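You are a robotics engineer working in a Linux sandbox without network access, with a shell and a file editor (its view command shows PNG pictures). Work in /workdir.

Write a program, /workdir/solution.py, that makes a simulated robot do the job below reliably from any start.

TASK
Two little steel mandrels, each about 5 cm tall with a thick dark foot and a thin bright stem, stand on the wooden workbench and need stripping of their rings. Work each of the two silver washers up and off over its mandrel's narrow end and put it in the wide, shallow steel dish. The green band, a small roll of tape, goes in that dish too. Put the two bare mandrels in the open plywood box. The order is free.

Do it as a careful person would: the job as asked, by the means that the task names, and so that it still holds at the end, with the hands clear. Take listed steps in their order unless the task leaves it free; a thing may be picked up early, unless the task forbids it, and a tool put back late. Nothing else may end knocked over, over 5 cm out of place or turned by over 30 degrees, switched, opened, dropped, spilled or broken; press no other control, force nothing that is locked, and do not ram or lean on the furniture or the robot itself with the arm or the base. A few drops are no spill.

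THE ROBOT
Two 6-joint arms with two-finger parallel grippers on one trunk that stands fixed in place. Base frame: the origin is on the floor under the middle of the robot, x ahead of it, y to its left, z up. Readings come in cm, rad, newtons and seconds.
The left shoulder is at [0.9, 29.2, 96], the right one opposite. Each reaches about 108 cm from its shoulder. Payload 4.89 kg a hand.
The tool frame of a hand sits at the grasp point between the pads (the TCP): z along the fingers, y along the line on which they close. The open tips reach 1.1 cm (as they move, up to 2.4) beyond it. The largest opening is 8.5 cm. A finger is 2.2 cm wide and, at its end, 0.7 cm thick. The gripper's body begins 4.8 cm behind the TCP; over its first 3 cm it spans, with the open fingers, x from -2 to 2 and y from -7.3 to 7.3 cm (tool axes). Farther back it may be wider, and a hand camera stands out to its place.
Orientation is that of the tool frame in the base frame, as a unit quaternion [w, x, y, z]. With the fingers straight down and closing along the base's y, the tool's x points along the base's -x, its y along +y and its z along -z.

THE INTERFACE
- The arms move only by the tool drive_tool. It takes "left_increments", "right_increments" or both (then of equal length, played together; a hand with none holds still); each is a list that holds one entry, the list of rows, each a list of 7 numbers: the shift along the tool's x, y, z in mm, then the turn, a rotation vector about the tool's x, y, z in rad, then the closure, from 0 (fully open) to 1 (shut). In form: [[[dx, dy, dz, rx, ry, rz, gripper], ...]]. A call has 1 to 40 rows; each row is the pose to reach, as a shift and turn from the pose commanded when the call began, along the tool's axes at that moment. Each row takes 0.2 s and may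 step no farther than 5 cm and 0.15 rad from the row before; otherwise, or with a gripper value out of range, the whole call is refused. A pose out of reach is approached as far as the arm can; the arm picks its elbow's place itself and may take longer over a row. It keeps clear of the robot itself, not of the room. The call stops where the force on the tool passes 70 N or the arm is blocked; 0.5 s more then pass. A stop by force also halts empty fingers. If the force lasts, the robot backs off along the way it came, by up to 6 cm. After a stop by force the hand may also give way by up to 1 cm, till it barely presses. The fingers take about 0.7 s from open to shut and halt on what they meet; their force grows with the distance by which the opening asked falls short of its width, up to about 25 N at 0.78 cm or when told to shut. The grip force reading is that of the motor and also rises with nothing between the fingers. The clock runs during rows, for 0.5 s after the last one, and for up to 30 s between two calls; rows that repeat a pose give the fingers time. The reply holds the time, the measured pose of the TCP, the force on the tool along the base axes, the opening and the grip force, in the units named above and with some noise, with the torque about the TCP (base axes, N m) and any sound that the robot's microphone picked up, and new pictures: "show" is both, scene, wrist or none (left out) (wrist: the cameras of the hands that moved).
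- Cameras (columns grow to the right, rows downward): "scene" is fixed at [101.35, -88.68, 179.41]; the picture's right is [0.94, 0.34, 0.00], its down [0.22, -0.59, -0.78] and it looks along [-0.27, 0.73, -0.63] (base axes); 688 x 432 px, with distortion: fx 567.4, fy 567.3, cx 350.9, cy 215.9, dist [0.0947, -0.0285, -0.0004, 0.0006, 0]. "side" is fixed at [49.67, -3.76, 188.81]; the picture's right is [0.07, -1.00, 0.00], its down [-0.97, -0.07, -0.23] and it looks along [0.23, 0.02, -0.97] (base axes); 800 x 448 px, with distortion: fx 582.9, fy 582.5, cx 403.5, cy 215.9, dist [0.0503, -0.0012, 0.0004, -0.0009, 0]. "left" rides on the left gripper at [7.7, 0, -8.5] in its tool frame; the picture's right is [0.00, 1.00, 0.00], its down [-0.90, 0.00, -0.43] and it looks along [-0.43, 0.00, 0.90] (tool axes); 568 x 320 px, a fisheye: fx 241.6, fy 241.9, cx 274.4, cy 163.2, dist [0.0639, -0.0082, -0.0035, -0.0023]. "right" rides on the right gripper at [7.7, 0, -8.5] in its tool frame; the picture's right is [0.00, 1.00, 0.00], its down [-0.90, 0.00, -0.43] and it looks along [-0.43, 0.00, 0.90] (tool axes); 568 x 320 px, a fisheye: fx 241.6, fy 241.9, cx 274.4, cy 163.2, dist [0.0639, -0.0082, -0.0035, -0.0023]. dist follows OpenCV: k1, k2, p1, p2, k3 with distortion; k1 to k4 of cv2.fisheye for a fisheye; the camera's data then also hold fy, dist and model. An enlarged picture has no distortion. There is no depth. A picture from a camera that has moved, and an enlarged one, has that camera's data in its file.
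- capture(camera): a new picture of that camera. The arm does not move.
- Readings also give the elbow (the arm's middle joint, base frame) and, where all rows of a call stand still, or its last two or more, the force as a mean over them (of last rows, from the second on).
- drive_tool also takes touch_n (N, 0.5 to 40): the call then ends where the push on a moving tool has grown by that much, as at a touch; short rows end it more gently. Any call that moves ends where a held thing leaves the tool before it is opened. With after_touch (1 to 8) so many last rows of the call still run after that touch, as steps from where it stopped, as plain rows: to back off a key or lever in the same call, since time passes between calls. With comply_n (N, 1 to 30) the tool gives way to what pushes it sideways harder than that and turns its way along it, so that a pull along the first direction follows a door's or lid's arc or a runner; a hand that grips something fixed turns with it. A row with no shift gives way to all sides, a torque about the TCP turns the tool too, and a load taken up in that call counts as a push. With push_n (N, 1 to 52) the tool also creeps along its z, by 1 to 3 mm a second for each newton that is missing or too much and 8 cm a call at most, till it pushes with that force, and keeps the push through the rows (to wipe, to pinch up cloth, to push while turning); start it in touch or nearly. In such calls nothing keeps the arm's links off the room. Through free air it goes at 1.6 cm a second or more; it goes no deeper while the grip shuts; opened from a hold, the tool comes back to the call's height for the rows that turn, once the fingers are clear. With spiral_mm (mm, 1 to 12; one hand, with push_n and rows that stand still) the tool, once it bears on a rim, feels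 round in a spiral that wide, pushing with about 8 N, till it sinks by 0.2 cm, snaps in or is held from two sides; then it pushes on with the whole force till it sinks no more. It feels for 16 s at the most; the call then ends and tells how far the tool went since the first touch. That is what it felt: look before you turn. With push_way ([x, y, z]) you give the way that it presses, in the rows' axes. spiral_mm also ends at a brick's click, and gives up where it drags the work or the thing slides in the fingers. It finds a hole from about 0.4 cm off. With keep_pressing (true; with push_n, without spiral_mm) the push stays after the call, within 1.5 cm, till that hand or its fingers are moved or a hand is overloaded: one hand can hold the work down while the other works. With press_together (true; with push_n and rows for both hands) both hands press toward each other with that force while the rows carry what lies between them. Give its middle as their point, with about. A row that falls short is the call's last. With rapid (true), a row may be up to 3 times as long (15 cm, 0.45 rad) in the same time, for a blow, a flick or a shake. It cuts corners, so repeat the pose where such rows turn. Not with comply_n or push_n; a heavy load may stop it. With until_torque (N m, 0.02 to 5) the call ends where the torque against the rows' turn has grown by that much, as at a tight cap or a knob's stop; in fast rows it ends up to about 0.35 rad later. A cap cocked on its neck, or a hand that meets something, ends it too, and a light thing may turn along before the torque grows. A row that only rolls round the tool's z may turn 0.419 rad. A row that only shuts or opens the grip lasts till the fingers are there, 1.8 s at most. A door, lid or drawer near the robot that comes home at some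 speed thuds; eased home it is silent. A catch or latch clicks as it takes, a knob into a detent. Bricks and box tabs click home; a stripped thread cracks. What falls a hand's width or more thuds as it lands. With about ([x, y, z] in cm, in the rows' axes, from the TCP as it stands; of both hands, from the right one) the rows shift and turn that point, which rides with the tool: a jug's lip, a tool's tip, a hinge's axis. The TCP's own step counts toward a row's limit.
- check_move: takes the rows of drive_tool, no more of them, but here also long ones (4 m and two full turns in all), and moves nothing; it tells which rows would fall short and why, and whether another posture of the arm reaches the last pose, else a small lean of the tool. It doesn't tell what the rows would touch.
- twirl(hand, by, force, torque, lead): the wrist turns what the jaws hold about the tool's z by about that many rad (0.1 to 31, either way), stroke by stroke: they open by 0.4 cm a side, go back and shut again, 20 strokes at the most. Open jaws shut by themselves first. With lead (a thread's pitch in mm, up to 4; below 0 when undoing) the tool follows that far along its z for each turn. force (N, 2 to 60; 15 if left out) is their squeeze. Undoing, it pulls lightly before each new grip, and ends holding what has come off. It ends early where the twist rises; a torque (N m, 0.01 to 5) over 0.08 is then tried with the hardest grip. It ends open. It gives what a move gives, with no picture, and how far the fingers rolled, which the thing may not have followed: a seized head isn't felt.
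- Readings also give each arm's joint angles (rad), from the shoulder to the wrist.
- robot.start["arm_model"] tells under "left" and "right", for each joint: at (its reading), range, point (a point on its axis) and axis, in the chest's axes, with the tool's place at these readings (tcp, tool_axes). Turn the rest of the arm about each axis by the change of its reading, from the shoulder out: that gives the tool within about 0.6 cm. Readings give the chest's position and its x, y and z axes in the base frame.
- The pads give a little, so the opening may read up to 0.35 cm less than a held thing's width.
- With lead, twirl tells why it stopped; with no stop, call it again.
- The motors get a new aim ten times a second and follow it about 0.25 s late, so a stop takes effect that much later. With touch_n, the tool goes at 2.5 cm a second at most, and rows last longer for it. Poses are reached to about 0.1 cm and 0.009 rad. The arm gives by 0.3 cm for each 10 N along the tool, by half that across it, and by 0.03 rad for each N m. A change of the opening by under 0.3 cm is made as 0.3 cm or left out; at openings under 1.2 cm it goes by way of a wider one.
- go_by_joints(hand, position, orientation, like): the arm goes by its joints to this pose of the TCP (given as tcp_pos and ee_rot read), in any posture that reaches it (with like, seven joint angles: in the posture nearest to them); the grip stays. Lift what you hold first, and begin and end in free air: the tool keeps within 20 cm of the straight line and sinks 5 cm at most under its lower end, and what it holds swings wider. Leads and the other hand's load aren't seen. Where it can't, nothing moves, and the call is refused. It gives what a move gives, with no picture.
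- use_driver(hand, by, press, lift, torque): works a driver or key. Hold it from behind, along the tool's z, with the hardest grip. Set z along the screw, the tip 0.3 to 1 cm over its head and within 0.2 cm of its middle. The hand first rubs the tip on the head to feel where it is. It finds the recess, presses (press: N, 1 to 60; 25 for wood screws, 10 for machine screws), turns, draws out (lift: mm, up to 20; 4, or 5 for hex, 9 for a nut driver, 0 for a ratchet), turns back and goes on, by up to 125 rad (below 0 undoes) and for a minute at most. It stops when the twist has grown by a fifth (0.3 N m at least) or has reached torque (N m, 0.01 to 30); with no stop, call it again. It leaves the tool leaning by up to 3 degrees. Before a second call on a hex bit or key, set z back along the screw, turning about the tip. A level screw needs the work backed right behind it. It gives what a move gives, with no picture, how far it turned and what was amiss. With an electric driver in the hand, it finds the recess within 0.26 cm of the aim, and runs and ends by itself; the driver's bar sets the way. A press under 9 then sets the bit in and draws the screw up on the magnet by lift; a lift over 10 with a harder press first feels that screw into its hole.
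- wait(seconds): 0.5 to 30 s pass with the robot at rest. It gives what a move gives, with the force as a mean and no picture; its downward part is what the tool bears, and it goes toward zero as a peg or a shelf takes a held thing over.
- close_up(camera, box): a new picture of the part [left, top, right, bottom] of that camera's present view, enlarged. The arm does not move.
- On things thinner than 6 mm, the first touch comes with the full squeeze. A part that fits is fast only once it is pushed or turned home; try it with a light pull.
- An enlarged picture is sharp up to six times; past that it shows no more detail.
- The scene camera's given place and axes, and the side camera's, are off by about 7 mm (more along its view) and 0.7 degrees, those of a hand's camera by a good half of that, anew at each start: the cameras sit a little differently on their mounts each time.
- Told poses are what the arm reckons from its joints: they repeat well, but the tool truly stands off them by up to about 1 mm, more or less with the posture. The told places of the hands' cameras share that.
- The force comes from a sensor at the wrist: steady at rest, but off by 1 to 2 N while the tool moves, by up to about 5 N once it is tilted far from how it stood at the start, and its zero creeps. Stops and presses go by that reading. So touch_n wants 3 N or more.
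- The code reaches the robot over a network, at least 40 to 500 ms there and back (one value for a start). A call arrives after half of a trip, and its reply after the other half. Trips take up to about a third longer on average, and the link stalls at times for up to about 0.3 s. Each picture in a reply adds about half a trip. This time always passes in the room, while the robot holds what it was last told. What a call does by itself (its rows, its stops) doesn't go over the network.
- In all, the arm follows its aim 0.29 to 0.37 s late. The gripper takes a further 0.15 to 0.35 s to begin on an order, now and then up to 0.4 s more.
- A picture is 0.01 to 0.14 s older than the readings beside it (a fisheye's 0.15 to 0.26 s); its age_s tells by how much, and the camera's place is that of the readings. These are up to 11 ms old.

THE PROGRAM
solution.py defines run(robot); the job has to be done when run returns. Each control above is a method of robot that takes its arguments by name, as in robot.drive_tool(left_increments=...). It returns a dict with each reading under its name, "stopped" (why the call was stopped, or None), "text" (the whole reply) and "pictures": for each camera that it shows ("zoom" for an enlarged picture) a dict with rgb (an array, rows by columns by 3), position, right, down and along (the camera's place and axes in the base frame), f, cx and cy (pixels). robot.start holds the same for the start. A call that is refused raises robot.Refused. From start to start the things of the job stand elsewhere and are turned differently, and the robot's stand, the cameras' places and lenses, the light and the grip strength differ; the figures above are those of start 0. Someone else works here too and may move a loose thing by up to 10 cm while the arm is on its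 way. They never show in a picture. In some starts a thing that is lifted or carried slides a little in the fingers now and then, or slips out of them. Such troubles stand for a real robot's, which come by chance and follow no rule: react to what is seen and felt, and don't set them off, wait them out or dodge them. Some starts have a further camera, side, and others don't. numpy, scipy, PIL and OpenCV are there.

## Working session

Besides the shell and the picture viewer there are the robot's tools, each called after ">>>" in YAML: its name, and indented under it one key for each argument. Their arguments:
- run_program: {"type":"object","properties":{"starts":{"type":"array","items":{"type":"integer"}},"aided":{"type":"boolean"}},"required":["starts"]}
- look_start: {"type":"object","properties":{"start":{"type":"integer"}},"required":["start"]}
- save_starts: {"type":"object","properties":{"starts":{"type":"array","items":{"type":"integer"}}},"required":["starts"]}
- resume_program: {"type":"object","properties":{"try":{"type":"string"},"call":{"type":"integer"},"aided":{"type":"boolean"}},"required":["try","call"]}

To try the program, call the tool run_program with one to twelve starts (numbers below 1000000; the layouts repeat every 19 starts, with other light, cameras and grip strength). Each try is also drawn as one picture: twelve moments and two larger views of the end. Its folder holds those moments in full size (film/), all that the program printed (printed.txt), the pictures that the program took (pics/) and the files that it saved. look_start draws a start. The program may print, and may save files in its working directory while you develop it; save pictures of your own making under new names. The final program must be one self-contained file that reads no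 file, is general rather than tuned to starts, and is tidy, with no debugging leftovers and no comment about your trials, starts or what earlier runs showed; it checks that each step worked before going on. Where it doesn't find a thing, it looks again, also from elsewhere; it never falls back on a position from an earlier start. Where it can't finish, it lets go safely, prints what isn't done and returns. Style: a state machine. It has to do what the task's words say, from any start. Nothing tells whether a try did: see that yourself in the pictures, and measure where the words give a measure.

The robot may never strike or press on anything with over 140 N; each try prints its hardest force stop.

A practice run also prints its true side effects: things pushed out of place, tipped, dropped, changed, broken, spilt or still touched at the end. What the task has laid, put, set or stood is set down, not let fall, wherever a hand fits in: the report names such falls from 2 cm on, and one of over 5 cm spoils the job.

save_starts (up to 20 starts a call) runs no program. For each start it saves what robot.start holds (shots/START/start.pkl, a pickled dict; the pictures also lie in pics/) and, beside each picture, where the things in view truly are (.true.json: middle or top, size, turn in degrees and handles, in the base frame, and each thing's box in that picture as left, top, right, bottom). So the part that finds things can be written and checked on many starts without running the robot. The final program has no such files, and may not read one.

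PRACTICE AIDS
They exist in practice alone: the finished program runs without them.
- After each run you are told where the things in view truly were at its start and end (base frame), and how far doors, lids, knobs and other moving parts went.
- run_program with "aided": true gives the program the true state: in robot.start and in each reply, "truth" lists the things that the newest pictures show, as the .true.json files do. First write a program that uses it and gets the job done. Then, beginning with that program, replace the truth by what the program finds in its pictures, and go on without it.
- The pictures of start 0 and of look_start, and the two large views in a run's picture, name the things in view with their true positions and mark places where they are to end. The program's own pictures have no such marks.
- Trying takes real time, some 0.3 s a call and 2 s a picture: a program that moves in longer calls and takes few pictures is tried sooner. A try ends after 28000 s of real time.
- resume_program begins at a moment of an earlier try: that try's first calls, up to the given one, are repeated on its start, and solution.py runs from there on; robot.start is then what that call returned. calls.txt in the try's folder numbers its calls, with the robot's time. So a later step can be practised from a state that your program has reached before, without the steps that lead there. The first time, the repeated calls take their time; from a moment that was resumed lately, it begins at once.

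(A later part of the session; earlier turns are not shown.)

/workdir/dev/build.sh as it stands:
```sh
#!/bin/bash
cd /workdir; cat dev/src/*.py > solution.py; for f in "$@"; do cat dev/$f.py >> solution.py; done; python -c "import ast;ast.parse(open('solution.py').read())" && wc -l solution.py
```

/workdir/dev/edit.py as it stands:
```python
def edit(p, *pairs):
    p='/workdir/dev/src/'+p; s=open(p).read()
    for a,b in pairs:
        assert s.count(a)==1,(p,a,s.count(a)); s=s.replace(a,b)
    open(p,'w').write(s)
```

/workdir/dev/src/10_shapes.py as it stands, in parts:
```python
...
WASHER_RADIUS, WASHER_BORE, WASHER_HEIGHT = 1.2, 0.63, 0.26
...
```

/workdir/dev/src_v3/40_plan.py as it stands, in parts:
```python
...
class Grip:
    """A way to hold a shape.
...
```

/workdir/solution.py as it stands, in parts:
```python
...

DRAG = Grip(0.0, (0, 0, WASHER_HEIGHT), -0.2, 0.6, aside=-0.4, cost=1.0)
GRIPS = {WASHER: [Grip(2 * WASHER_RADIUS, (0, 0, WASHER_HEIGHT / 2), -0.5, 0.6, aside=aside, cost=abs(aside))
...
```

```bash
cd /workdir; cat dev/src/50_job.py
```

```text
# ---------------------------------------------------------------- the job

LOOKOUTS = ((75, -10), (92, -6), (78, 22), (100, 24), (75, -30))
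ROUNDS, WARY_ROUNDS, TRIES_PER_PART, MOST_STEPS = 4, 2, 4, 400
RETREAT = 13


class State(Enum):
    CALIBRATE = auto()
    CHOOSE = auto()
    SEARCH = auto()
    APPROACH = auto()
    GRASP = auto()
    DRAG = auto()
    LIFT = auto()
    CARRY = auto()
    SET_ASIDE = auto()
    LOWER = auto()
    RELEASE = auto()
    CHECK = auto()
    RECOVER = auto()
    INSPECT = auto()
    FINISH = auto()


class Job:
    """The state machine: each state is the method of that name, and gives the next state.

    The parts are taken in rounds, so that one which is hemmed in or unseen gets another turn once
    the others are out of its way.
    """

    def __init__(self, robot):
        self.arms = [Arm(robot, 'right'), Arm(robot, 'left')]
        self.arm = self.bench = None
        self.high = min(arm.tcp[2] for arm in self.arms)
        self.kind = self.hold = self.landing = self.last_seen = None
        self.failures, self.shunned = [], []
        self.round, self.tries = 0, {}
        self.begin_round()

    def run(self):
        state, setbacks_in_a_row = State.CALIBRATE, 0
        for _ in range(MOST_STEPS):
            if state is State.FINISH:
                break
            try:
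                state, setbacks_in_a_row = getattr(self, state.name.lower())(), 0
            except (Setback, self.arms[0].robot.Refused) as setback:
                print(f'{state.name.lower()}: {setback}')
                setbacks_in_a_row += 1
                state = State.RECOVER if self.bench and setbacks_in_a_row < 4 else State.FINISH
        self.finish()

    def begin_round(self):
        self.round += 1
        self.tries = {kind: 1 + TRIES_PER_PART * kind.count for kind in PARTS}

    def left_to_do(self):
        """How many parts of each kind are not known to be in their container."""
        counts = {kind: kind.count - (len(self.bench.stowed(kind)) if self.bench else 0) for kind in PARTS}
        return {kind: count for kind, count in counts.items() if count > 0}

    def take_turn(self, arm):
        """Let one arm work, with the other out of its way."""
        if self.arm not in (None, arm):
            self.park(self.arm)
        self.arm = arm

    def park(self, arm):
        arm.move([52, 40 * arm.sign, self.high], (0, 0))

    def view_from_above(self, point, height, arms=None):
        """Look down on a point of the bench; None where no arm can."""
        nearest_first = sorted(self.arms, key=lambda arm: apart(arm.shoulder, point) - 10 * (arm is self.arm))
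        viewpoint = plan_viewpoint(arms or nearest_first, np.r_[point[:2], self.bench.height], height)
        if viewpoint is None:
            return None
        self.take_turn(viewpoint[0])
        self.arm.move(*viewpoint[1:])
        return self.arm.look()

    def find(self, view, kind, point, span, count=1):
        return self.bench.find(self.arm, view, kind, point, span, count)

    def follow(self, kind, height, arms=None):
        """Look down on a container, find it afresh and move what is in it along. Gives the view, if found."""
        known = self.bench.things[kind]
        old = known[0]
        for rise in (0, 7):
            view = self.view_from_above(old.place, height + rise, arms)
            known.clear()
            if view and self.find(view, kind, old.middle, 14):
                for thing in self.bench.others(known[0]):
                    if apart(known[0].place, old.place) > 1 and floor_margin(old, thing.place) > 0:
                        thing.place = thing.place + (known[0].place - old.place) * [1, 1, 0]
                return view
        return None

    def plan_hold(self, thing):
        self.hold = plan_hold(self.bench, self.arms, self.kind, thing, self.failures, self.round <= WARY_ROUNDS)
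        return self.hold

    def hover(self):
        self.arm.opening = self.hold.opening
        self.arm.move(self.hold.backed_off(self.bench.height + HOVER), self.hold.attitude)

    def carry_to(self, landing):
        """Take the load to above a landing, just over all that stands along the way."""
        arm, (_, _, tcp, attitude) = self.arm, landing
        way = np.linspace(arm.tcp, tcp, 20)[:, :2]
        tops = [thing.top for thing in self.bench.others(None) if cdist(way, thing.points[:, :2]).min() < 7]
        clear = max([self.bench.height + DISH_HEIGHT, *tops]) + CLEARANCE + self.hold.grip.droop
        loads = [np.vstack(self.hold.load(axes)) for axes in (arm.axes, hand_axes(*attitude))]
        height = clear - np.vstack(loads)[:, 2].min()
        if arm.tcp[2] < height - 0.2:
            arm.move([*arm.tcp[:2], height], step=0.8)
        arm.move([*tcp[:2], height], attitude, 2.0)
        self.landing = landing

    def retreat(self):
        self.arm.move([*self.arm.tcp[:2], max(self.arm.tcp[2], self.bench.height + RETREAT)], step=0.8)

    def calibrate(self):
        """Learn how each camera truly sits, and the bench's height and colour."""
        views = {}
        for arm in reversed(self.arms):
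            self.take_turn(arm)
            arm.set_fingers(3.8)
            for x in (66, 72, 60):
                arm.move([x, 14 * arm.sign, self.high], (0, 0))
                pads = Thing(finger_pads(arm.width), arm.tcp, arm.axes)
                camera = measure_camera(arm.look_closely(arm.look(), pads.points, 1.3), pads)
                if camera:
                    arm.camera = camera
                    break
            views[arm] = arm.look()
        middle = np.array([72.0, 0.0, 0.0])
        middle[2] = bench_height(views.values(), middle)
        for arm, view in views.items():
            arm.camera.wood = bench_tones(view, middle)
        self.bench, self.high = Bench(middle[2]), middle[2] + 30
        return State.CHOOSE

    def choose(self):
        """Take the next part: washers first, then the tape, then the mandrels that they leave bare."""
        def rank(thing):
            failed = sum(apart(hold.thing.place, thing.place) < 1.5 for hold in self.failures)
            return failed, apart(thing.place, bench.things[kind.container][0].place)

        bench = self.bench
        for kind in self.left_to_do():
            if self.tries[kind] > 0:
                self.kind = kind
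                self.tries[kind] -= 1
                if bench.things[kind.container] and any(map(self.plan_hold, sorted(bench.loose(kind), key=rank))):
                    return State.APPROACH
                if bench.missing(kind) or bench.missing(kind.container):
                    return State.SEARCH
                self.tries[kind] = 0
        return State.INSPECT

    def search(self):
        """Look for what is missing: where it was last seen, then from one lookout after another."""
        bench, wanted = self.bench, (self.kind.container, self.kind)
        sights = [(point, 38, 28) for point in LOOKOUTS]
        if self.last_seen is not None:
            sights.insert(0, (self.last_seen, 28, 15))
        self.last_seen = None
        for point, height, span in sights:
            view = self.view_from_above(point, height)
            for kind in (DISHES, BOXES, *PARTS[:max(2, 1 + PARTS.index(self.kind))]):
                if view and bench.missing(kind):
                    self.find(view, kind, np.r_[point[:2], bench.height + 2], span, bench.missing(kind))
            if not any(map(bench.missing, wanted)):
                return State.CHOOSE
        self.tries[self.kind] = min(self.tries[self.kind], len(bench.loose(self.kind)))
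        return State.CHOOSE

    def approach(self):
        """Hover over the part and look again, till it is where the hand is aimed."""
        bench, aimed = self.bench, self.hold.thing
        self.take_turn(self.hold.arm)
        self.hover()
        bench.forget(aimed)
        found = self.find(self.arm.look(), self.kind, aimed.middle, 3)
        if not found:
            raise Setback(f'the {self.kind.name} is not where it was seen')
        if (apart(found[0].middle, aimed.middle) < 1.5 and found[0] in bench.loose(self.kind)
                and self.plan_hold(found[0]) and self.hold.arm is self.arm):
            return State.GRASP
        return State.CHOOSE

    def grasp(self):
        """Come round the part along the fingers' line, feeling for anything in the way, and close."""
        arm, hold, grip, back = self.arm, self.hold, self.hold.grip, -self.hold.axes[:, 2]
        self.hover()
        self.bench.forget(hold.thing)
        if (arm.move(hold.tcp + back, hold.attitude, 0.5, touch_n=5)
                or arm.move(hold.tcp, hold.attitude, 0.15, touch_n=4)):
            arm.move(arm.tcp + (tip_reach(grip.width) - tip_reach(hold.opening)) * back)
        if arm.tcp[2] - hold.tcp[2] < grip.point[2] - grip.low + 0.35:
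            if grip is DRAG:
                return State.DRAG
            arm.set_fingers(grip.width - 1)
            if abs(arm.width - grip.width) < 0.6:
                arm.held_width = arm.width
                return State.LIFT
            arm.set_fingers(hold.opening)
        self.hover()
        raise Setback(f'the fingers did not get hold of the {self.kind.name}')

    def drag(self):
        """Pull a washer that is too hemmed in to be gripped into the open, and look for it there."""
        arm = self.arm
        backward, down = unit(arm.axes[:, 0] * [1, 1, 0]), -UP @ arm.axes
        arm.move(arm.tcp + 3 * backward, step=0.3, push_n=4, push_way=down.tolist())
        return State.RECOVER

    def lift(self):
        """Take the part slowly away; a ring goes straight up, centred over the mandrel in it."""
        arm, bench, thing = self.arm, self.bench, self.hold.thing
        if self.kind is WASHERS and thing.place[2] > bench.ground(thing.place) + 1.5 and not bench.threaded(thing):
            bench.things[MANDRELS].append(Thing(STANDING[1], np.r_[thing.place[:2], bench.height]))
        threaded = bench.threaded(thing)
        if self.kind is TAPES and threaded:
            arm.move(arm.tcp + 0.4 * UP, step=0.2)
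            arm.move(arm.tcp + (threaded[0].place - thing.place) * [1, 1, 0], step=0.2)
        way = UP if threaded or thing.shape in STANDING else -arm.axes[:, 2]
        if arm.move(arm.tcp + 3 * way, step=0.4, touch_n=12):
            arm.set_fingers(self.hold.opening)
            raise Setback(f'the {self.kind.name} is caught')
        self.shunned = []
        return State.CARRY

    def carry(self):
        """Bring the part over its container, and see that the container is still there."""
        bench, container, last_place = self.bench, self.kind.container, None
        for _ in range(3):
            landing = plan_stowing(bench, self.kind, self.hold, self.shunned)
            if landing is None:
                break
            self.carry_to(landing)
            place = bench.things[container][0].place
            if (last_place is not None and apart(place, last_place) < 1) or bench.stayed(container, self.arm.look()):
                return State.LOWER
            last_place = place
            if not self.follow(container, 34, [self.arm]):
                break
        return State.SET_ASIDE

    def set_aside(self):
        """Choose a bare spot on the bench for a part that this hand can't stow."""
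        between_arms = np.array([72.0, 0.0, self.bench.height])
        self.retreat()
        view = self.view_from_above(between_arms, 30, [self.arm])
        spots = [spot for spot in self.bench.bare_spots(view, between_arms)
                 if all(apart(spot, other) > 2 for other in self.shunned)]
        landing = plan_set_down(self.bench, self.hold, np.array(spots), between_arms)
        if landing is None:
            return State.FINISH
        self.carry_to(landing)
        return State.LOWER

    def lower(self):
        """Lower the part till it is felt to rest, at about the height at which it should."""
        _, spot, tcp, attitude = self.landing
        self.shunned.append(spot)
        if (self.arm.move(tcp + (1.4 + self.hold.grip.droop) * UP, attitude, 0.5, touch_n=5)
                or not self.arm.move(tcp - 1.3 * UP, attitude, 0.2, touch_n=4)):
            raise Setback('it did not come to rest where it should')
        if self.kind is WASHERS:
            self.bench.correct_height(self.arm.tcp[2] - tcp[2])
        return State.RELEASE

    def release(self):
        arm = self.arm
        arm.set_fingers(self.hold.opening)
        arm.move(self.hold.raised(arm.tcp, arm.axes, self.bench.height + self.hold.grip.highest), step=0.8)
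        return State.CHECK

    def check(self):
        """See the part lie where it was put; if it doesn't, search for it."""
        spot = self.landing[1]
        if self.find(self.arm.look(), self.kind, spot + UP, 4):
            return State.CHOOSE
        self.last_seen = spot
        return State.SEARCH

    def recover(self):
        """After a setback, go up. Carry on with what is still held; look afresh for what is not."""
        self.retreat()
        if self.arm.held_width:
            can_stow = len(self.shunned) < 3 and self.bench.things[self.kind.container]
            return State.CARRY if can_stow else State.SET_ASIDE
        if self.hold:
            self.failures.append(self.hold)
            self.last_seen, self.hold = self.arm.tcp, None
            return State.SEARCH
        return State.CHOOSE

    def inspect(self):
        """Count once more what lies in each container, and begin another round if something doesn't."""
        bench = self.bench
        for container, height, span in ((BOXES, 34, 12), (DISHES, 26, 7)):
            view = bench.things[container] and self.follow(container, height)
            for kind in PARTS:
                if view and kind.container is container:
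                    bench.things[kind] = bench.loose(kind) + list(filter(bench.covered, bench.stowed(kind)))
                    self.find(view, kind, bench.things[container][0].middle, span, bench.missing(kind))
        if not self.left_to_do() or self.round == ROUNDS:
            return State.FINISH
        self.begin_round()
        return State.CHOOSE

    def finish(self):
        """Let go of anything still held, take the hand away, and say what isn't done."""
        arm = self.arm
        try:
            if arm.held_width:
                arm.move([*arm.tcp[:2], self.bench.height], step=0.3, touch_n=4)
                arm.set_fingers(self.hold.opening)
            if self.bench:
                self.retreat()
            self.park(arm)
        except (Setback, arm.robot.Refused) as setback:
            print(f'finish: {setback}')
        for kind, count in self.left_to_do().items():
            print(f'Not done: {count} {kind.name} not seen in the {kind.container.name}.')
        if not self.left_to_do():
            print('Done: the washers and the tape are in the dish, and the mandrels in the box.')


def run(robot):
    Job(robot).run()
```

```bash
cd /workdir; cat dev/debug_tail.py; cat dev/brief.sh; ls runs/014_start135; awk 'NR>100' runs/014_start135/calls.txt | cut -c1-150 | head -120
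```

```text
# ======== development only
import sys as _sys, pickle as _pickle, time as _time, traceback as _tb
np.set_printoptions(precision=2, suppress=True, linewidth=200)
_LOG = []; _EV = []
_NAMES = {WASHER: 'washer', TAPE: 'tape', DISH: 'dish', BOX: 'box', STANDING[0]: 'st16', STANDING[1]: 'st18', LYING[0]: 'ly16', LYING[1]: 'ly18', **{t: 'tape%d' % (k + 1) for k, t in enumerate(TIPPED_TAPES)}}
def _d(t): return (_NAMES.get(t.shape, '?'), t.place.round(2).tolist(), round(float(np.arctan2(t.axes[1, 0], t.axes[0, 0])), 2), round(float(t.score), 2))
_TRUTH = {}
def _label(t):
    key = {'wa': 'washer', 'ta': 'tape', 'di': 'parts dish', 'bo': 'box', 'st': 'dowel', 'ly': 'dowel'}[_NAMES[t.shape][:2]]
    c = [(apart(x['centre'], t.middle), np.array(x['centre']), x) for x in _TRUTH.get('now', []) if key in x['name'] and 'centre' in x]
    if not _TRUTH: return ''
    if not c or min(x[0] for x in c) > 1.5: return 'FALSE'
    d, p, x = min(c, key=lambda x: x[0]); return 'TRUE %s %s tilt %s' % (x['name'][:2], (t.middle - p).round(2), x.get('tilt'))
def _instrument(job):
    robot = job.arms[0].robot; cap = robot.capture
    class R:
        def __getattr__(self, k): return getattr(robot, k)
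        def capture(self, **k):
            r = cap(**k)
            if 'truth' in r: _TRUTH['now'] = r['truth']
            return r
    for a in job.arms: a.robot = R()
    drive = Arm.drive
    def drive2(self, rows, **o):
        try: return drive(self, rows, **o)
        finally: print('    drive', self.side, len(rows), o or '', self.tcp, np.round(self.attitude, 2), 'w %.2f/%.2f' % (self.opening, self.width), self.readings[self.side + '_wrist_force'], (self.readings['stopped'] or '')[:90], 't', self.readings['t'], flush=True)
    Arm.drive = drive2
    init = View.__init__
    def init2(self, picture, camera, hand=None):
        init(self, picture, camera, hand); self.n = len(_LOG)
        _LOG.append(dict(pic={**picture, 'rgb': cv2.imencode('.png', picture['rgb'])[1]}, cam=(camera.shift, camera.twist, camera.wood), hand=hand, state=job._state, things=[], truth=_TRUTH.get('now')))
    View.__init__ = init2
    g = globals(); snap0 = g['snap']
    def snap2(view, thing, pivot, spread):
        fit = snap0(view, thing, pivot, spread)
        if thing.shape in _NAMES:
            t = scan(view, [fit], 0)[0]; print('      pic', view.n, 'guess %.2f' % thing.score, _d(t), _label(t)); _LOG[view.n]['things'].append((_NAMES[t.shape], t.place, t.axes, t.score))
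        return fit
    g['snap'] = snap2
    find = Bench.find
    def find2(self, arm, view, kind, point, span, count=1):
        t0 = _time.process_time(); r = find(self, arm, view, kind, point, span, count)
        _LOG[view.n].setdefault('finds', []).append((kind.name, point, span, count, self.height, [_d(t) for t in r]))
        print('   find', kind.name, 'pic', view.n, point, span, count, '->', len(r), 'cpu %.1f' % (_time.process_time() - t0))
        if len(r) < count and job._state != 'search': _EV.append('miss %s %s' % (job._state, kind.name))
        return r
    Bench.find = find2
    stayed = Bench.stayed
    def stayed2(self, kind, view):
        known = self.things[kind][0]; r = stayed(self, kind, view)
        print('   stayed', kind.name, 'pic', view.n, r, '%.2f' % scan(view, [known], 0.8, 0.4)[0].score, _label(known))
        if not r: _EV.append('moved? ' + kind.name)
        return r
    Bench.stayed = stayed2
    for st in State:
        def wrap(name):
            f = getattr(job, name)
            def w():
                job._state = name; print(name.upper(), job.kind.name if job.kind else '', flush=True); t0 = _time.process_time()
                if name in ('search', 'set_aside'): _EV.append(name)
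                try: return f()
                except Setback as e: _EV.append('%s/%s: %s' % (name, job.kind and job.kind.name, str(e)[:40])); raise
                finally:
                    if name == 'calibrate' and job.bench: print('  bench', job.bench.height, [(a.camera.shift, a.camera.wood) for a in job.arms])
                    if name == 'approach' and job.hold: print('  hold', job.hold.arm.side, job.hold.tcp, np.round(job.hold.attitude, 2), job.hold.grip.width)
                    if name in ('carry', 'set_aside') and job.landing: print('  landing', round(job.landing[0], 2), job.landing[1], job.landing[2], np.round(job.landing[3], 2))
                    print('  cpu %.1f' % (_time.process_time() - t0))
            setattr(job, name, w)
        wrap(st.name.lower())
def _scenario(job): pass
def run(robot):
    so = _sys.stdout; _sys.stdout = open('dbg.txt', 'w'); job = Job(robot); job._state = ''
    _instrument(job); _scenario(job)
    try: job.run()
    except Exception: _tb.print_exc(file=so); _tb.print_exc(file=_sys.stdout)
    _sys.stdout.close(); _sys.stdout = so; _pickle.dump(_LOG, open('log.pkl', 'wb'))
    print(_EV, open('dbg.txt').read().split('FINISH')[-1].split('\n')[-3][:60])
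#!/bin/bash
# brief.sh run from to : log without drives and without weak false fits
grep -v '^  cpu\|^CHOOSE' /workdir/runs/$1/dbg.txt | awk -v D="$4" '{ if ($1=="drive" && D=="") next; if ($1=="pic" && /FALSE/) { s=$0; sub(/\) FALSE.*/,"",s); n=split(s,a,", "); if (a[n]+0<0.35) next } print }' | cut -c1-150 | sed -n "$2,$3p"
calls.txt
dbg.txt
film
film.png
log.pkl
pics
printed.txt
solution.py
101 216.9 s drive_tool
102 219.4 s drive_tool
103 222.3 s drive_tool
104 225.0 s drive_tool
105 227.5 s drive_tool
106 229.8 s drive_tool
107 231.3 s drive_tool
108 233.4 s drive_tool
109 233.7 s capture
110 234.5 s close_up
111 235.0 s close_up
112 235.4 s close_up
113 239.1 s close_up
114 245.8 s drive_tool
115 246.1 s capture
116 246.6 s close_up
117 247.5 s close_up
118 253.3 s drive_tool
119 257.6 s drive_tool
120 260.3 s drive_tool
121 262.8 s drive_tool
122 265.7 s drive_tool
123 269.3 s drive_tool
124 273.8 s drive_tool
125 276.1 s drive_tool
126 277.8 s drive_tool
127 279.7 s drive_tool
128 280.0 s capture
129 280.8 s close_up
130 281.4 s close_up
131 284.7 s close_up
132 289.3 s drive_tool
133 289.7 s capture
134 290.2 s close_up
135 292.8 s drive_tool
136 295.9 s drive_tool
137 298.6 s drive_tool
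138 301.0 s drive_tool
139 303.9 s drive_tool
140 306.9 s drive_tool
141 310.8 s drive_tool
142 311.0 s capture
143 316.1 s drive_tool
144 319.7 s drive_tool
145 321.2 s wait
146 323.5 s drive_tool
147 327.1 s drive_tool
148 327.3 s capture
149 327.8 s close_up
150 330.2 s drive_tool
151 330.4 s capture
152 332.2 s close_up
153 333.6 s close_up
154 334.1 s close_up
155 335.9 s close_up
156 339.7 s drive_tool
157 340.1 s capture
158 340.5 s close_up
159 341.1 s close_up
160 341.7 s close_up
161 345.6 s drive_tool
162 345.9 s capture
163 347.3 s close_up
164 348.2 s close_up
165 348.7 s close_up
166 350.5 s close_up
167 354.4 s drive_tool
168 354.7 s capture
169 355.2 s close_up
170 355.8 s close_up
171 356.5 s close_up
172 364.5 s drive_tool
173 369.1 s drive_tool
174 369.3 s capture
175 369.8 s close_up
176 374.5 s drive_tool
177 379.6 s drive_tool
178 381.3 s drive_tool
179 382.9 s drive_tool
180 385.2 s drive_tool
181 387.6 s drive_tool
182 389.8 s drive_tool
183 391.7 s drive_tool
184 394.0 s drive_tool
185 394.4 s capture
186 395.2 s close_up
187 401.6 s drive_tool
188 401.9 s capture
189 402.4 s close_up
190 408.4 s drive_tool
191 411.6 s drive_tool
192 413.1 s drive_tool
193 414.9 s drive_tool
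194 416.8 s drive_tool
195 419.9 s drive_tool
196 420.2 s capture
197 421.1 s close_up
198 428.1 s drive_tool
199 428.4 s capture
200 428.9 s close_up
201 434.2 s drive_tool
202 439.3 s drive_tool
203 441.2 s drive_tool
204 442.7 s drive_tool
205 445.0 s drive_tool
206 447.9 s drive_tool
207 450.1 s drive_tool
208 452.0 s drive_tool
209 454.3 s drive_tool
210 454.6 s capture
211 455.5 s close_up
212 462.7 s drive_tool
213 462.9 s capture
214 463.5 s close_up
215 468.8 s drive_tool
216 472.0 s drive_tool
217 473.5 s drive_tool
218 475.2 s drive_tool
219 477.2 s drive_tool
220 479.6 s drive_tool
```

```bash
cd /workdir; dev/build.sh debug_tail; cat runs/014_start135/printed.txt | cut -c1-900
```

```text
1319 solution.py
['search', 'DROP washer 0.57', 'carry/washer: dropped', 'search', 'search', 'DROP mandrel 0.22', 'carry/mandrel: dropped', 'search', 'DROP mandrel 0.83', 'carry/mandrel: dropped', 'search', 'grasp/washer: the fingers did not get hold of the wash', 'search', 'grasp/washer: the fingers did not get hold of the wash', 'search', 'grasp/washer: the fingers did not get hold of the wash', 'search', 'grasp/washer: the fingers did not get hold of the wash', 'search', 'miss approach washer', 'approach/washer: the washer is not where it was seen', 'search', 'grasp/washer: the fingers did not get hold of the wash', 'search', 'grasp/washer: the fingers did not get hold of the wash', 'search', 'grasp/washer: the fingers did not get hold of the wash', 'search', 'miss approach washer', 'approach/washer: the washer is not where it was seen', 'search', 'grasp/washer: the fingers did not get hold of the was
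```

>>> resume_program:
  try: "014_start135"
  call: 147
  aided: true

```text
start 135: the program ran to its end; ended at 1191 s after 321 calls; force stops 0; side effects: washer was dropped, not set down; washer was let fall 7 cm into its place; picture: runs/015_start135/film.png
truly, at the start (base frame, cm): washer middle [72.0, 2.0, 90.9], turned 180.0 degrees; steel parts dish middle [87.0, -3.0, 90.1], turned 180.0 degrees; washer middle [72.0, -14.0, 90.5], turned 180.0 degrees; insulating tape middle [71.2, 1.5, 88.9], turned 180.0 degrees; 18 mm dowel bit middle [71.9, 1.9, 90.5], turned 180.0 degrees; plywood box middle [76.4, 30.0, 91.1], turned -115.0 degrees; 16 mm dowel bit middle [72.0, -14.0, 90.2], turned 180.0 degrees; oil brush middle [65.0, -38.0, 88.8], turned -84.0 degrees; vice jaw middle [58.5, 57.0, 95.0], slid to -0.0 (shut 0.0, open 8.0); vice screw bar middle [51.0, 57.0, 92.6], turned to -0.0 degrees (shut 0.0, open 200.0); oil dish middle [84.0, -38.0, 90.3], turned 180.0 degrees
truly, at the end (base frame, cm): washer middle [80.7, -2.6, 88.1], turned -46.0 degrees; steel parts dish middle [87.8, -3.0, 90.1], turned 178.0 degrees; washer middle [85.1, -6.0, 89.5], turned -147.0 degrees; insulating tape middle [89.0, -2.5, 90.3], turned -149.0 degrees; 18 mm dowel bit middle [74.7, 27.5, 91.0], turned -161.0 degrees; plywood box middle [76.4, 30.0, 91.1], turned -115.0 degrees; 16 mm dowel bit middle [78.5, 32.0, 89.3], turned 127.0 degrees; vice jaw middle [58.5, 57.0, 95.0], slid to -0.0 (shut 0.0, open 8.0); vice screw bar middle [51.0, 57.0, 92.6], turned to -0.0 degrees (shut 0.0, open 200.0); oil brush middle [65.0, -38.0, 88.8], turned -84.0 degrees; oil dish middle [84.0, -38.0, 90.3], turned 180.0 degrees
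truly, parts that move: vice jaw slides from 0 (shut) to 80 (open) mm: -0 at the start, -0 to -0 on the way, -0 at the end; vice screw bar turns from 0 (shut) to 200 (open) degrees: -0 at the start, -0 to -0 on the way, -0 at the end
['search', 'search', 'search', 'search', 'search', 'search', 'search', 'grasp/washer: the fingers did not get hold of the wash', 'search', 'search', 'search', 'grasp/washer: the fingers did not get hold of the wash', 'search', 'search', 'search', 'search', 'grasp/washer: the fingers did not get hold of the wash', 'search', 'miss approach washer', 'approach/washer: the washer is not where it was seen', 'search', 'grasp/washer: the fingers did not get hold of the wash', 'search', 'grasp/washer: the fingers did not get hold of the wash', 'search', 'grasp/washer: the fingers did not get hold of the wash', 'search', 'grasp/washer: the fingers did not get hold of the wash', 'search'] Not done: 1 washer not seen in the steel dish.
```

```bash
cd /workdir; grep -n 'DRAG' runs/015_start135/dbg.txt | head; dev/brief.sh 015_start135 1 400 D | grep -A14 '^APPROACH washer' | tail -150 | cut -c1-150
```

```text
131:DRAG washer
156:DRAG washer
181:DRAG washer
206:DRAG washer
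231:DRAG washer
279:DRAG washer
304:DRAG washer
373:DRAG washer
398:DRAG washer
423:DRAG washer
  hold right [80.39 -2.97 89.81] [-0.67  0.  ] 2.4
GRASP washer
    drive right 16  [80.34 -3.03 99.  ] [-0.67  0.01] w 3.80/3.81 [-0.6, -0.7, 0.2]  t 824.8
    drive right 19 {'touch_n': 5} [80.37 -2.94 94.44] [-0.67  0.01] w 3.80/3.81 [-0.5, -0.5, 0.7] stopped in row 12 (right hand): the force on the too
    drive right 3  [80.39 -2.96 94.56] [-0.67  0.01] w 3.80/3.81 [0.0, -0.3, -0.3]  t 829.5
    drive right 4  [80.43 -2.99 98.94] [-0.67 -0.  ] w 3.80/3.81 [0.1, -0.1, 0.1]  t 831.2
grasp: the fingers did not get hold of the washer
RECOVER washer
    drive right 5  [ 80.44  -2.97 101.03] [-0.67 -0.  ] w 3.80/3.81 [0.1, -0.6, 0.1]  t 833.1
SEARCH washer
    drive right 11  [ 78.69  -3.67 109.01] [0.33 0.17] w 3.80/3.81 [-0.4, -0.3, 0.2]  t 836.3
--
APPROACH washer
    drive left 20  [ 52.06  40.01 118.19] [-0.01 -0.  ] w 3.80/3.84 [0.7, -0.7, 0.4]  t 875.6
    drive right 18  [74.28 -3.45 99.23] [0.08 0.52] w 0.00/0.00 [-1.1, -0.7, -0.9]  t 880.2
      pic 120 guess 0.65 ('washer', [80.25, -2.78, 87.96], 0.05, 0.64) TRUE wa [-0.25  0.02  0.12] tilt 180
   find washer pic 119 [80.23 -2.88 88.27] 3 1 -> 1 cpu 0.3
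  hold right [79.2  -2.87 90.4 ] [0.08 0.52] 0.0
GRASP washer
    drive right 3  [74.17 -3.23 99.25] [0.09 0.52] w 0.00/0.00 [-1.5, -0.7, -1.5]  t 888.6
    drive right 21 {'touch_n': 5} [78.68 -2.91 91.23] [0.09 0.51] w 0.00/0.00 [-1.3, -0.5, -0.7]  t 893.8
    drive right 9 {'touch_n': 4} [79.05 -2.87 90.79] [0.09 0.52] w 0.00/0.00 [-0.8, -0.7, 0.2] stopped in row 7 (right hand): the force on the tool ch
    drive right 3  [79.05 -2.87 90.8 ] [0.09 0.52] w 0.00/0.00 [-0.8, -0.6, -0.2]  t 897.7
DRAG washer
    drive right 12 {'push_n': 4, 'push_way': [0.49911665903038577, -0.00200477384270328, 0.8665324815378737]} [76.06 -3.09 90.63] [0.09 0.53] w 0.00/0
RECOVER washer
    drive right 16  [ 76.05  -3.03 100.74] [0.09 0.52] w 0.00/0.00 [-0.1, -1.1, -1.0]  t 905.2
--
APPROACH washer
    drive right 8  [76.21 -7.34 99.3 ] [0.83 0.52] w 0.00/0.00 [-0.2, -0.5, 0.4]  t 918.6
      pic 124 guess 0.67 ('washer', [80.43, -2.91, 87.92], -0.03, 0.65) TRUE wa [-0.07 -0.11  0.08] tilt 180
   find washer pic 123 [80.31 -2.87 88.26] 3 1 -> 1 cpu 0.3
  hold right [79.72 -3.69 90.37] [0.83 0.52] 0.0
GRASP washer
    drive right 3  [76.29 -7.47 99.2 ] [0.83 0.52] w 0.00/0.00 [-0.1, -0.4, 0.9]  t 927.5
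    drive right 21 {'touch_n': 5} [79.36 -4.   91.26] [0.83 0.52] w 0.00/0.00 [-0.4, -0.8, 1.0]  t 932.6
    drive right 9 {'touch_n': 4} [79.57 -3.86 90.77] [0.84 0.53] w 0.00/0.00 [-0.7, -1.2, 2.3] stopped in row 6 (right hand): the force on the tool ch
    drive right 3  [79.57 -3.86 90.77] [0.84 0.53] w 0.00/0.00 [-0.6, -1.1, 1.4]  t 936.2
DRAG washer
    drive right 12 {'push_n': 4, 'push_way': [0.5035170930823677, -0.0012024932759252538, 0.863984427512327]} [77.59 -6.1  90.62] [0.84 0.53] w 0.00/0
RECOVER washer
    drive right 16  [ 77.6   -6.04 100.89] [0.84 0.53] w 0.00/0.00 [-0.8, -1.0, 0.6]  t 943.6
SEARCH washer
--
APPROACH washer
    drive right 7  [74.36 -3.37 99.22] [0.09 0.52] w 0.00/0.00 [-1.0, -0.1, 0.0]  t 955.9
      pic 128 guess 0.71 ('washer', [80.43, -2.68, 87.89], 0.07, 0.71) TRUE wa [-0.17  0.02  0.05] tilt 180
   find washer pic 127 [80.37 -2.77 88.27] 3 1 -> 1 cpu 0.3
  hold right [79.73 -3.46 90.34] [0.83 0.52] 0.0
GRASP washer
    drive right 9  [76.28 -7.22 99.19] [0.84 0.53] w 0.00/0.00 [-0.4, -1.0, 0.4]  t 965.8
    drive right 21 {'touch_n': 5} [79.35 -3.85 91.2 ] [0.84 0.52] w 0.00/0.00 [0.0, -1.0, 1.4]  t 970.9
    drive right 9 {'touch_n': 4} [79.6  -3.66 90.8 ] [0.84 0.52] w 0.00/0.00 [-0.5, -0.4, 2.2] stopped in row 6 (right hand): the force on the tool ch
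    drive right 3  [79.59 -3.65 90.81] [0.84 0.51] w 0.00/0.00 [-0.5, -0.5, 0.9]  t 974.5
DRAG washer
    drive right 12 {'push_n': 4, 'push_way': [0.4915106024920909, 0.009562953609969976, 0.8708190842856599]} [77.56 -5.96 90.59] [0.83 0.52] w 0.00/0.
RECOVER washer
    drive right 16  [ 77.57  -5.88 100.96] [0.84 0.52] w 0.00/0.00 [-0.4, -1.0, 1.2]  t 981.9
SEARCH washer
--
APPROACH washer
    drive right 5  [79.63 -3.28 99.1 ] [0.58 0.17] w 3.80/3.81 [-0.1, -0.5, 0.5]  t 994.5
      pic 132 guess 0.88 ('washer', [80.57, -2.75, 87.95], 0.03, 0.88) TRUE wa [-0.13 -0.15  0.11] tilt 180
   find washer pic 131 [80.47 -2.72 88.22] 3 1 -> 1 cpu 0.3
  hold right [80.57 -2.75 89.87] [0.08 0.  ] 2.4
GRASP washer
    drive right 7  [80.59 -2.72 98.9 ] [ 0.08 -0.  ] w 3.80/3.81 [-0.2, -0.1, -0.1]  t 1003.5
    drive right 19 {'touch_n': 5} [80.57 -2.65 94.44] [0.08 0.  ] w 3.80/3.81 [0.2, -0.7, 1.1] stopped in row 12 (right hand): the force on the tool c
    drive right 3  [80.55 -2.67 94.54] [ 0.08 -0.  ] w 3.80/3.81 [0.4, -0.1, 0.5]  t 1008.1
    drive right 4  [80.57 -2.72 98.98] [ 0.08 -0.  ] w 3.80/3.81 [-0.6, -0.7, 0.5]  t 1009.8
grasp: the fingers did not get hold of the washer
RECOVER washer
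    drive right 5  [ 80.6   -2.82 101.09] [0.08 0.  ] w 3.80/3.81 [-0.4, -0.7, 0.1]  t 1011.7
SEARCH washer
    drive right 5  [ 78.87  -3.41 108.94] [0.34 0.17] w 3.80/3.81 [0.0, -0.4, 0.6]  t 1013.6
--
APPROACH washer
    drive right 13  [80.46 -2.72 99.  ] [ 1.58 -0.  ] w 3.80/3.81 [0.0, -0.9, 1.1]  t 1024.9
   find washer pic 135 [80.44 -2.76 88.26] 3 1 -> 0 cpu 0.1
  hold right [80.44 -2.76 89.91] [1.58 0.  ] 2.4
approach: the washer is not where it was seen
RECOVER washer
    drive right 5  [ 80.42  -2.74 101.01] [1.58 0.  ] w 3.80/3.81 [-0.5, -0.2, -0.6]  t 1027.4
SEARCH washer
    drive right 13  [ 78.64  -3.36 108.98] [0.33 0.17] w 3.80/3.81 [-0.5, 0.6, -0.2]  t 1030.9
      pic 137 guess 0.92 ('washer', [80.46, -2.74, 88.0], -0.01, 0.92) TRUE wa [-0.24 -0.14  0.16] tilt 180
   find washer pic 136 [80.42 -2.74 90.05] 15 1 -> 1 cpu 0.8
APPROACH washer
    drive right 7  [79.87 -3.37 99.09] [0.84 0.17] w 3.80/3.81 [0.2, -0.5, 0.4]  t 1041.1
      pic 139 guess 0.88 ('washer', [80.6, -2.76, 87.95], -0.03, 0.86) TRUE wa [-0.1  -0.16  0.11] tilt 180
   find washer pic 138 [80.46 -2.74 88.26] 3 1 -> 1 cpu 0.3
  hold right [80.6  -2.76 89.86] [-0.67  0.  ] 2.4
GRASP washer
    drive right 15  [80.64 -2.76 98.97] [-0.67  0.  ] w 3.80/3.81 [0.0, -0.5, 1.1]  t 1052.3
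    drive right 19 {'touch_n': 5} [80.63 -2.77 94.45] [-0.66 -0.  ] w 3.80/3.81 [0.4, -1.4, 2.9] stopped in row 12 (right hand): the force on the tool
    drive right 3  [80.59 -2.82 94.49] [-0.66 -0.  ] w 3.80/3.81 [0.4, -1.4, 0.2]  t 1057.1
    drive right 4  [80.62 -2.71 98.94] [-0.67  0.  ] w 3.80/3.81 [-0.9, 0.0, -0.1]  t 1058.8
grasp: the fingers did not get hold of the washer
RECOVER washer
    drive right 5  [ 80.6   -2.71 101.09] [-0.67  0.  ] w 3.80/3.81 [0.1, -0.4, 0.3]  t 1060.7
SEARCH washer
    drive right 11  [ 78.85  -3.29 108.99] [0.33 0.17] w 3.80/3.81 [0.0, -0.9, 0.2]  t 1063.8
--
APPROACH washer
    drive right 7  [79.82 -3.43 99.08] [0.83 0.17] w 3.80/3.81 [-0.2, -0.3, 0.4]  t 1074.2
      pic 143 guess 0.87 ('washer', [80.61, -2.78, 87.95], -0.02, 0.83) TRUE wa [-0.09 -0.18  0.11] tilt 180
   find washer pic 142 [80.44 -2.75 88.24] 3 1 -> 1 cpu 0.3
  hold right [80.61 -2.78 89.86] [0.08 0.  ] 2.4
GRASP washer
    drive right 9  [80.62 -2.75 98.96] [0.08 0.01] w 3.80/3.81 [-0.1, -0.6, 0.0]  t 1084.2
    drive right 19 {'touch_n': 5} [80.58 -2.77 94.44] [ 0.08 -0.  ] w 3.80/3.81 [-0.1, -1.0, 1.6] stopped in row 12 (right hand): the force on the too
    drive right 3  [80.58 -2.79 94.55] [ 0.08 -0.  ] w 3.80/3.81 [0.2, -0.9, 0.5]  t 1088.9
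    drive right 4  [80.6  -2.76 98.98] [ 0.08 -0.  ] w 3.80/3.81 [-0.5, -0.8, 0.1]  t 1090.6
grasp: the fingers did not get hold of the washer
RECOVER washer
    drive right 5  [ 80.62  -2.76 101.05] [ 0.08 -0.  ] w 3.80/3.81 [-0.8, -0.8, -0.5]  t 1092.5
SEARCH washer
    drive right 5  [ 78.86  -3.35 108.97] [0.33 0.17] w 3.80/3.81 [-0.8, 0.0, -0.3]  t 1094.4
--
APPROACH washer
    drive right 7  [79.73 -3.44 99.14] [0.83 0.16] w 3.80/3.81 [-0.1, -0.6, 0.6]  t 1105.0
      pic 147 guess 0.86 ('washer', [80.61, -2.8, 87.95], -0.03, 0.82) TRUE wa [-0.09 -0.2   0.11] tilt 180
   find washer pic 146 [80.45 -2.75 88.25] 3 1 -> 1 cpu 0.3
  hold right [80.61 -2.8  89.87] [-0.67  0.  ] 2.4
GRASP washer
    drive right 15  [80.65 -2.82 98.94] [-0.67 -0.  ] w 3.80/3.81 [-0.8, -0.3, -0.6]  t 1116.0
    drive right 19 {'touch_n': 5} [80.68 -2.82 94.45] [-0.67  0.  ] w 3.80/3.81 [0.0, -1.4, 1.5] stopped in row 12 (right hand): the force on the tool
    drive right 3  [80.67 -2.82 94.54] [-0.67  0.  ] w 3.80/3.81 [-0.3, -1.3, 0.9]  t 1120.7
    drive right 4  [80.59 -2.77 98.92] [-0.67 -0.  ] w 3.80/3.81 [0.3, -1.0, -0.2]  t 1122.4
grasp: the fingers did not get hold of the washer
RECOVER washer
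    drive right 5  [ 80.58  -2.79 101.12] [-0.67 -0.  ] w 3.80/3.81 [-0.8, -0.4, -0.1]  t 1124.3
SEARCH washer
    drive right 11  [ 78.86  -3.43 108.97] [0.34 0.17] w 3.80/3.81 [0.0, -0.9, -1.0]  t 1127.4
--
APPROACH washer
    drive right 7  [79.8  -3.46 99.11] [0.83 0.16] w 3.80/3.81 [-0.1, -0.5, 0.0]  t 1137.7
      pic 151 guess 0.86 ('washer', [80.62, -2.75, 87.91], 0.04, 0.83) TRUE wa [-0.08 -0.15  0.07] tilt 180
   find washer pic 150 [80.46 -2.74 88.23] 3 1 -> 1 cpu 0.2
  hold right [81.04 -2.29 89.98] [0.83 0.17] 2.4
GRASP washer
    drive right 3  [80.01 -3.46 99.1 ] [0.83 0.17] w 3.80/3.81 [-0.7, -0.8, 0.2]  t 1145.5
    drive right 19 {'touch_n': 5} [80.85 -2.55 92.15] [0.83 0.18] w 3.80/3.81 [1.6, 0.0, 0.8] stopped in row 17 (right hand): the force on the tool ch
    drive right 3  [80.82 -2.62 92.3 ] [0.83 0.17] w 3.80/3.81 [-0.3, -0.3, 0.9]  t 1151.2
    drive right 5  [79.91 -3.41 99.08] [0.83 0.17] w 3.80/3.81 [-0.9, -0.6, 0.3]  t 1153.1
grasp: the fingers did not get hold of the washer
RECOVER washer
    drive right 5  [ 79.94  -3.39 101.1 ] [0.83 0.17] w 3.80/3.81 [-0.4, -0.5, 0.2]  t 1155.1
SEARCH washer
    drive right 7  [ 78.26  -3.98 108.94] [0.32 0.17] w 3.80/3.81 [0.2, -1.2, -0.1]  t 1157.4
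```

```bash
cd /workdir/dev; python - <<'E'
from edit import edit
edit('40_plan.py',("DRAG = Grip(0.0, (0, 0, WASHER_HEIGHT), -0.2, 0.6, aside=-0.4, cost=1.0)","DRAG = Grip(0.0, (0, 0, WASHER_HEIGHT), -0.2, 0.6, aside=0.1)"))
edit('50_job.py',("step=0.3, push_n=4,","step=0.3, push_n=5,"))
E
cd ..; dev/build.sh debug_tail; sed -n 120,135p runs/015_start135/dbg.txt | cut -c1-260
```

```text
1319 solution.py
    drive right 18  [73.18 -3.34 99.18] [0.09 0.52] w 0.00/0.00 [-0.6, -0.2, -1.4]  t 519.2
      pic 74 guess 0.69 ('washer', [79.33, -2.76, 87.95], 0.06, 0.67) TRUE wa [-0.17  0.04  0.11] tilt 180
   find washer pic 73 [79.24 -2.88 88.3 ] 3 1 -> 1 cpu 0.2
  hold right [78.28 -2.85 90.4 ] [0.09 0.52] 0.0
  cpu 5.9
GRASP washer
    drive right 3  [73.18 -3.38 99.19] [0.09 0.52] w 0.00/0.00 [-0.5, -0.3, -1.6]  t 527.4
    drive right 21 {'touch_n': 5} [77.77 -2.86 91.28] [0.09 0.51] w 0.00/0.00 [-1.5, 0.2, -0.5]  t 532.6
    drive right 9 {'touch_n': 4} [78.16 -2.83 90.73] [0.09 0.51] w 0.00/0.00 [-0.9, 0.0, -0.5] stopped in row 8 (right hand): the force on the tool changed by as much as was asked; the  t 535.0
    drive right 3  [78.16 -2.82 90.75] [0.09 0.52] w 0.00/0.00 [-0.9, 0.3, -0.7]  t 536.5
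  cpu 0.0
DRAG washer
    drive right 12 {'push_n': 4, 'push_way': [0.49367975772821215, -0.0031853661121436817, 0.869637942049532]} [75.29 -3.07 90.6 ] [0.09 0.52] w 0.00/0.00 [1.2, -2.3, 4.3]  t 539.8
  cpu 0.0
RECOVER washer
    drive right 16  [ 75.22  -3.06 100.68] [0.09 0.51] w 0.00/0.00 [-0.8, -0.7, -0.7]  t 543.9
```

>>> resume_program:
  try: "014_start135"
  call: 147
  aided: true

```text
start 135: the program ran to its end; ended at 712 s after 150 calls; force stops 0; side effects: none; picture: runs/016_start135/film.png
truly, at the start (base frame, cm): washer middle [72.0, 2.0, 90.9], turned 180.0 degrees; steel parts dish middle [87.0, -3.0, 90.1], turned 180.0 degrees; washer middle [72.0, -14.0, 90.5], turned 180.0 degrees; insulating tape middle [71.2, 1.5, 88.9], turned 180.0 degrees; 18 mm dowel bit middle [71.9, 1.9, 90.5], turned 180.0 degrees; plywood box middle [76.4, 30.0, 91.1], turned -115.0 degrees; 16 mm dowel bit middle [72.0, -14.0, 90.2], turned 180.0 degrees; oil brush middle [65.0, -38.0, 88.8], turned -84.0 degrees; vice jaw middle [58.5, 57.0, 95.0], slid to -0.0 (shut 0.0, open 8.0); vice screw bar middle [51.0, 57.0, 92.6], turned to -0.0 degrees (shut 0.0, open 200.0); oil dish middle [84.0, -38.0, 90.3], turned 180.0 degrees
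truly, at the end (base frame, cm): washer middle [83.1, -1.7, 89.5], turned -63.0 degrees; steel parts dish middle [87.3, -3.0, 90.1], turned -179.0 degrees; washer middle [84.7, -6.2, 89.5], turned -144.0 degrees; insulating tape middle [88.6, -2.5, 90.3], turned -146.0 degrees; 18 mm dowel bit middle [74.7, 27.5, 91.0], turned -161.0 degrees; plywood box middle [76.4, 30.0, 91.1], turned -115.0 degrees; 16 mm dowel bit middle [78.5, 32.0, 89.3], turned 127.0 degrees; vice jaw middle [58.5, 57.0, 95.0], slid to -0.0 (shut 0.0, open 8.0); vice screw bar middle [51.0, 57.0, 92.6], turned to -0.0 degrees (shut 0.0, open 200.0); oil brush middle [65.0, -38.0, 88.8], turned -84.0 degrees; oil dish middle [84.0, -38.0, 90.3], turned 180.0 degrees
truly, parts that move: vice jaw slides from 0 (shut) to 80 (open) mm: -0 at the start, -0 to -0 on the way, -0 at the end; vice screw bar turns from 0 (shut) to 200 (open) degrees: -0 at the start, -0 to -0 on the way, -0 at the end
['search', 'search', 'search', 'lift/washer: the thing slipped out of the fingers', 'search'] Done: the washers and the tape are in the dish, and the mand
```

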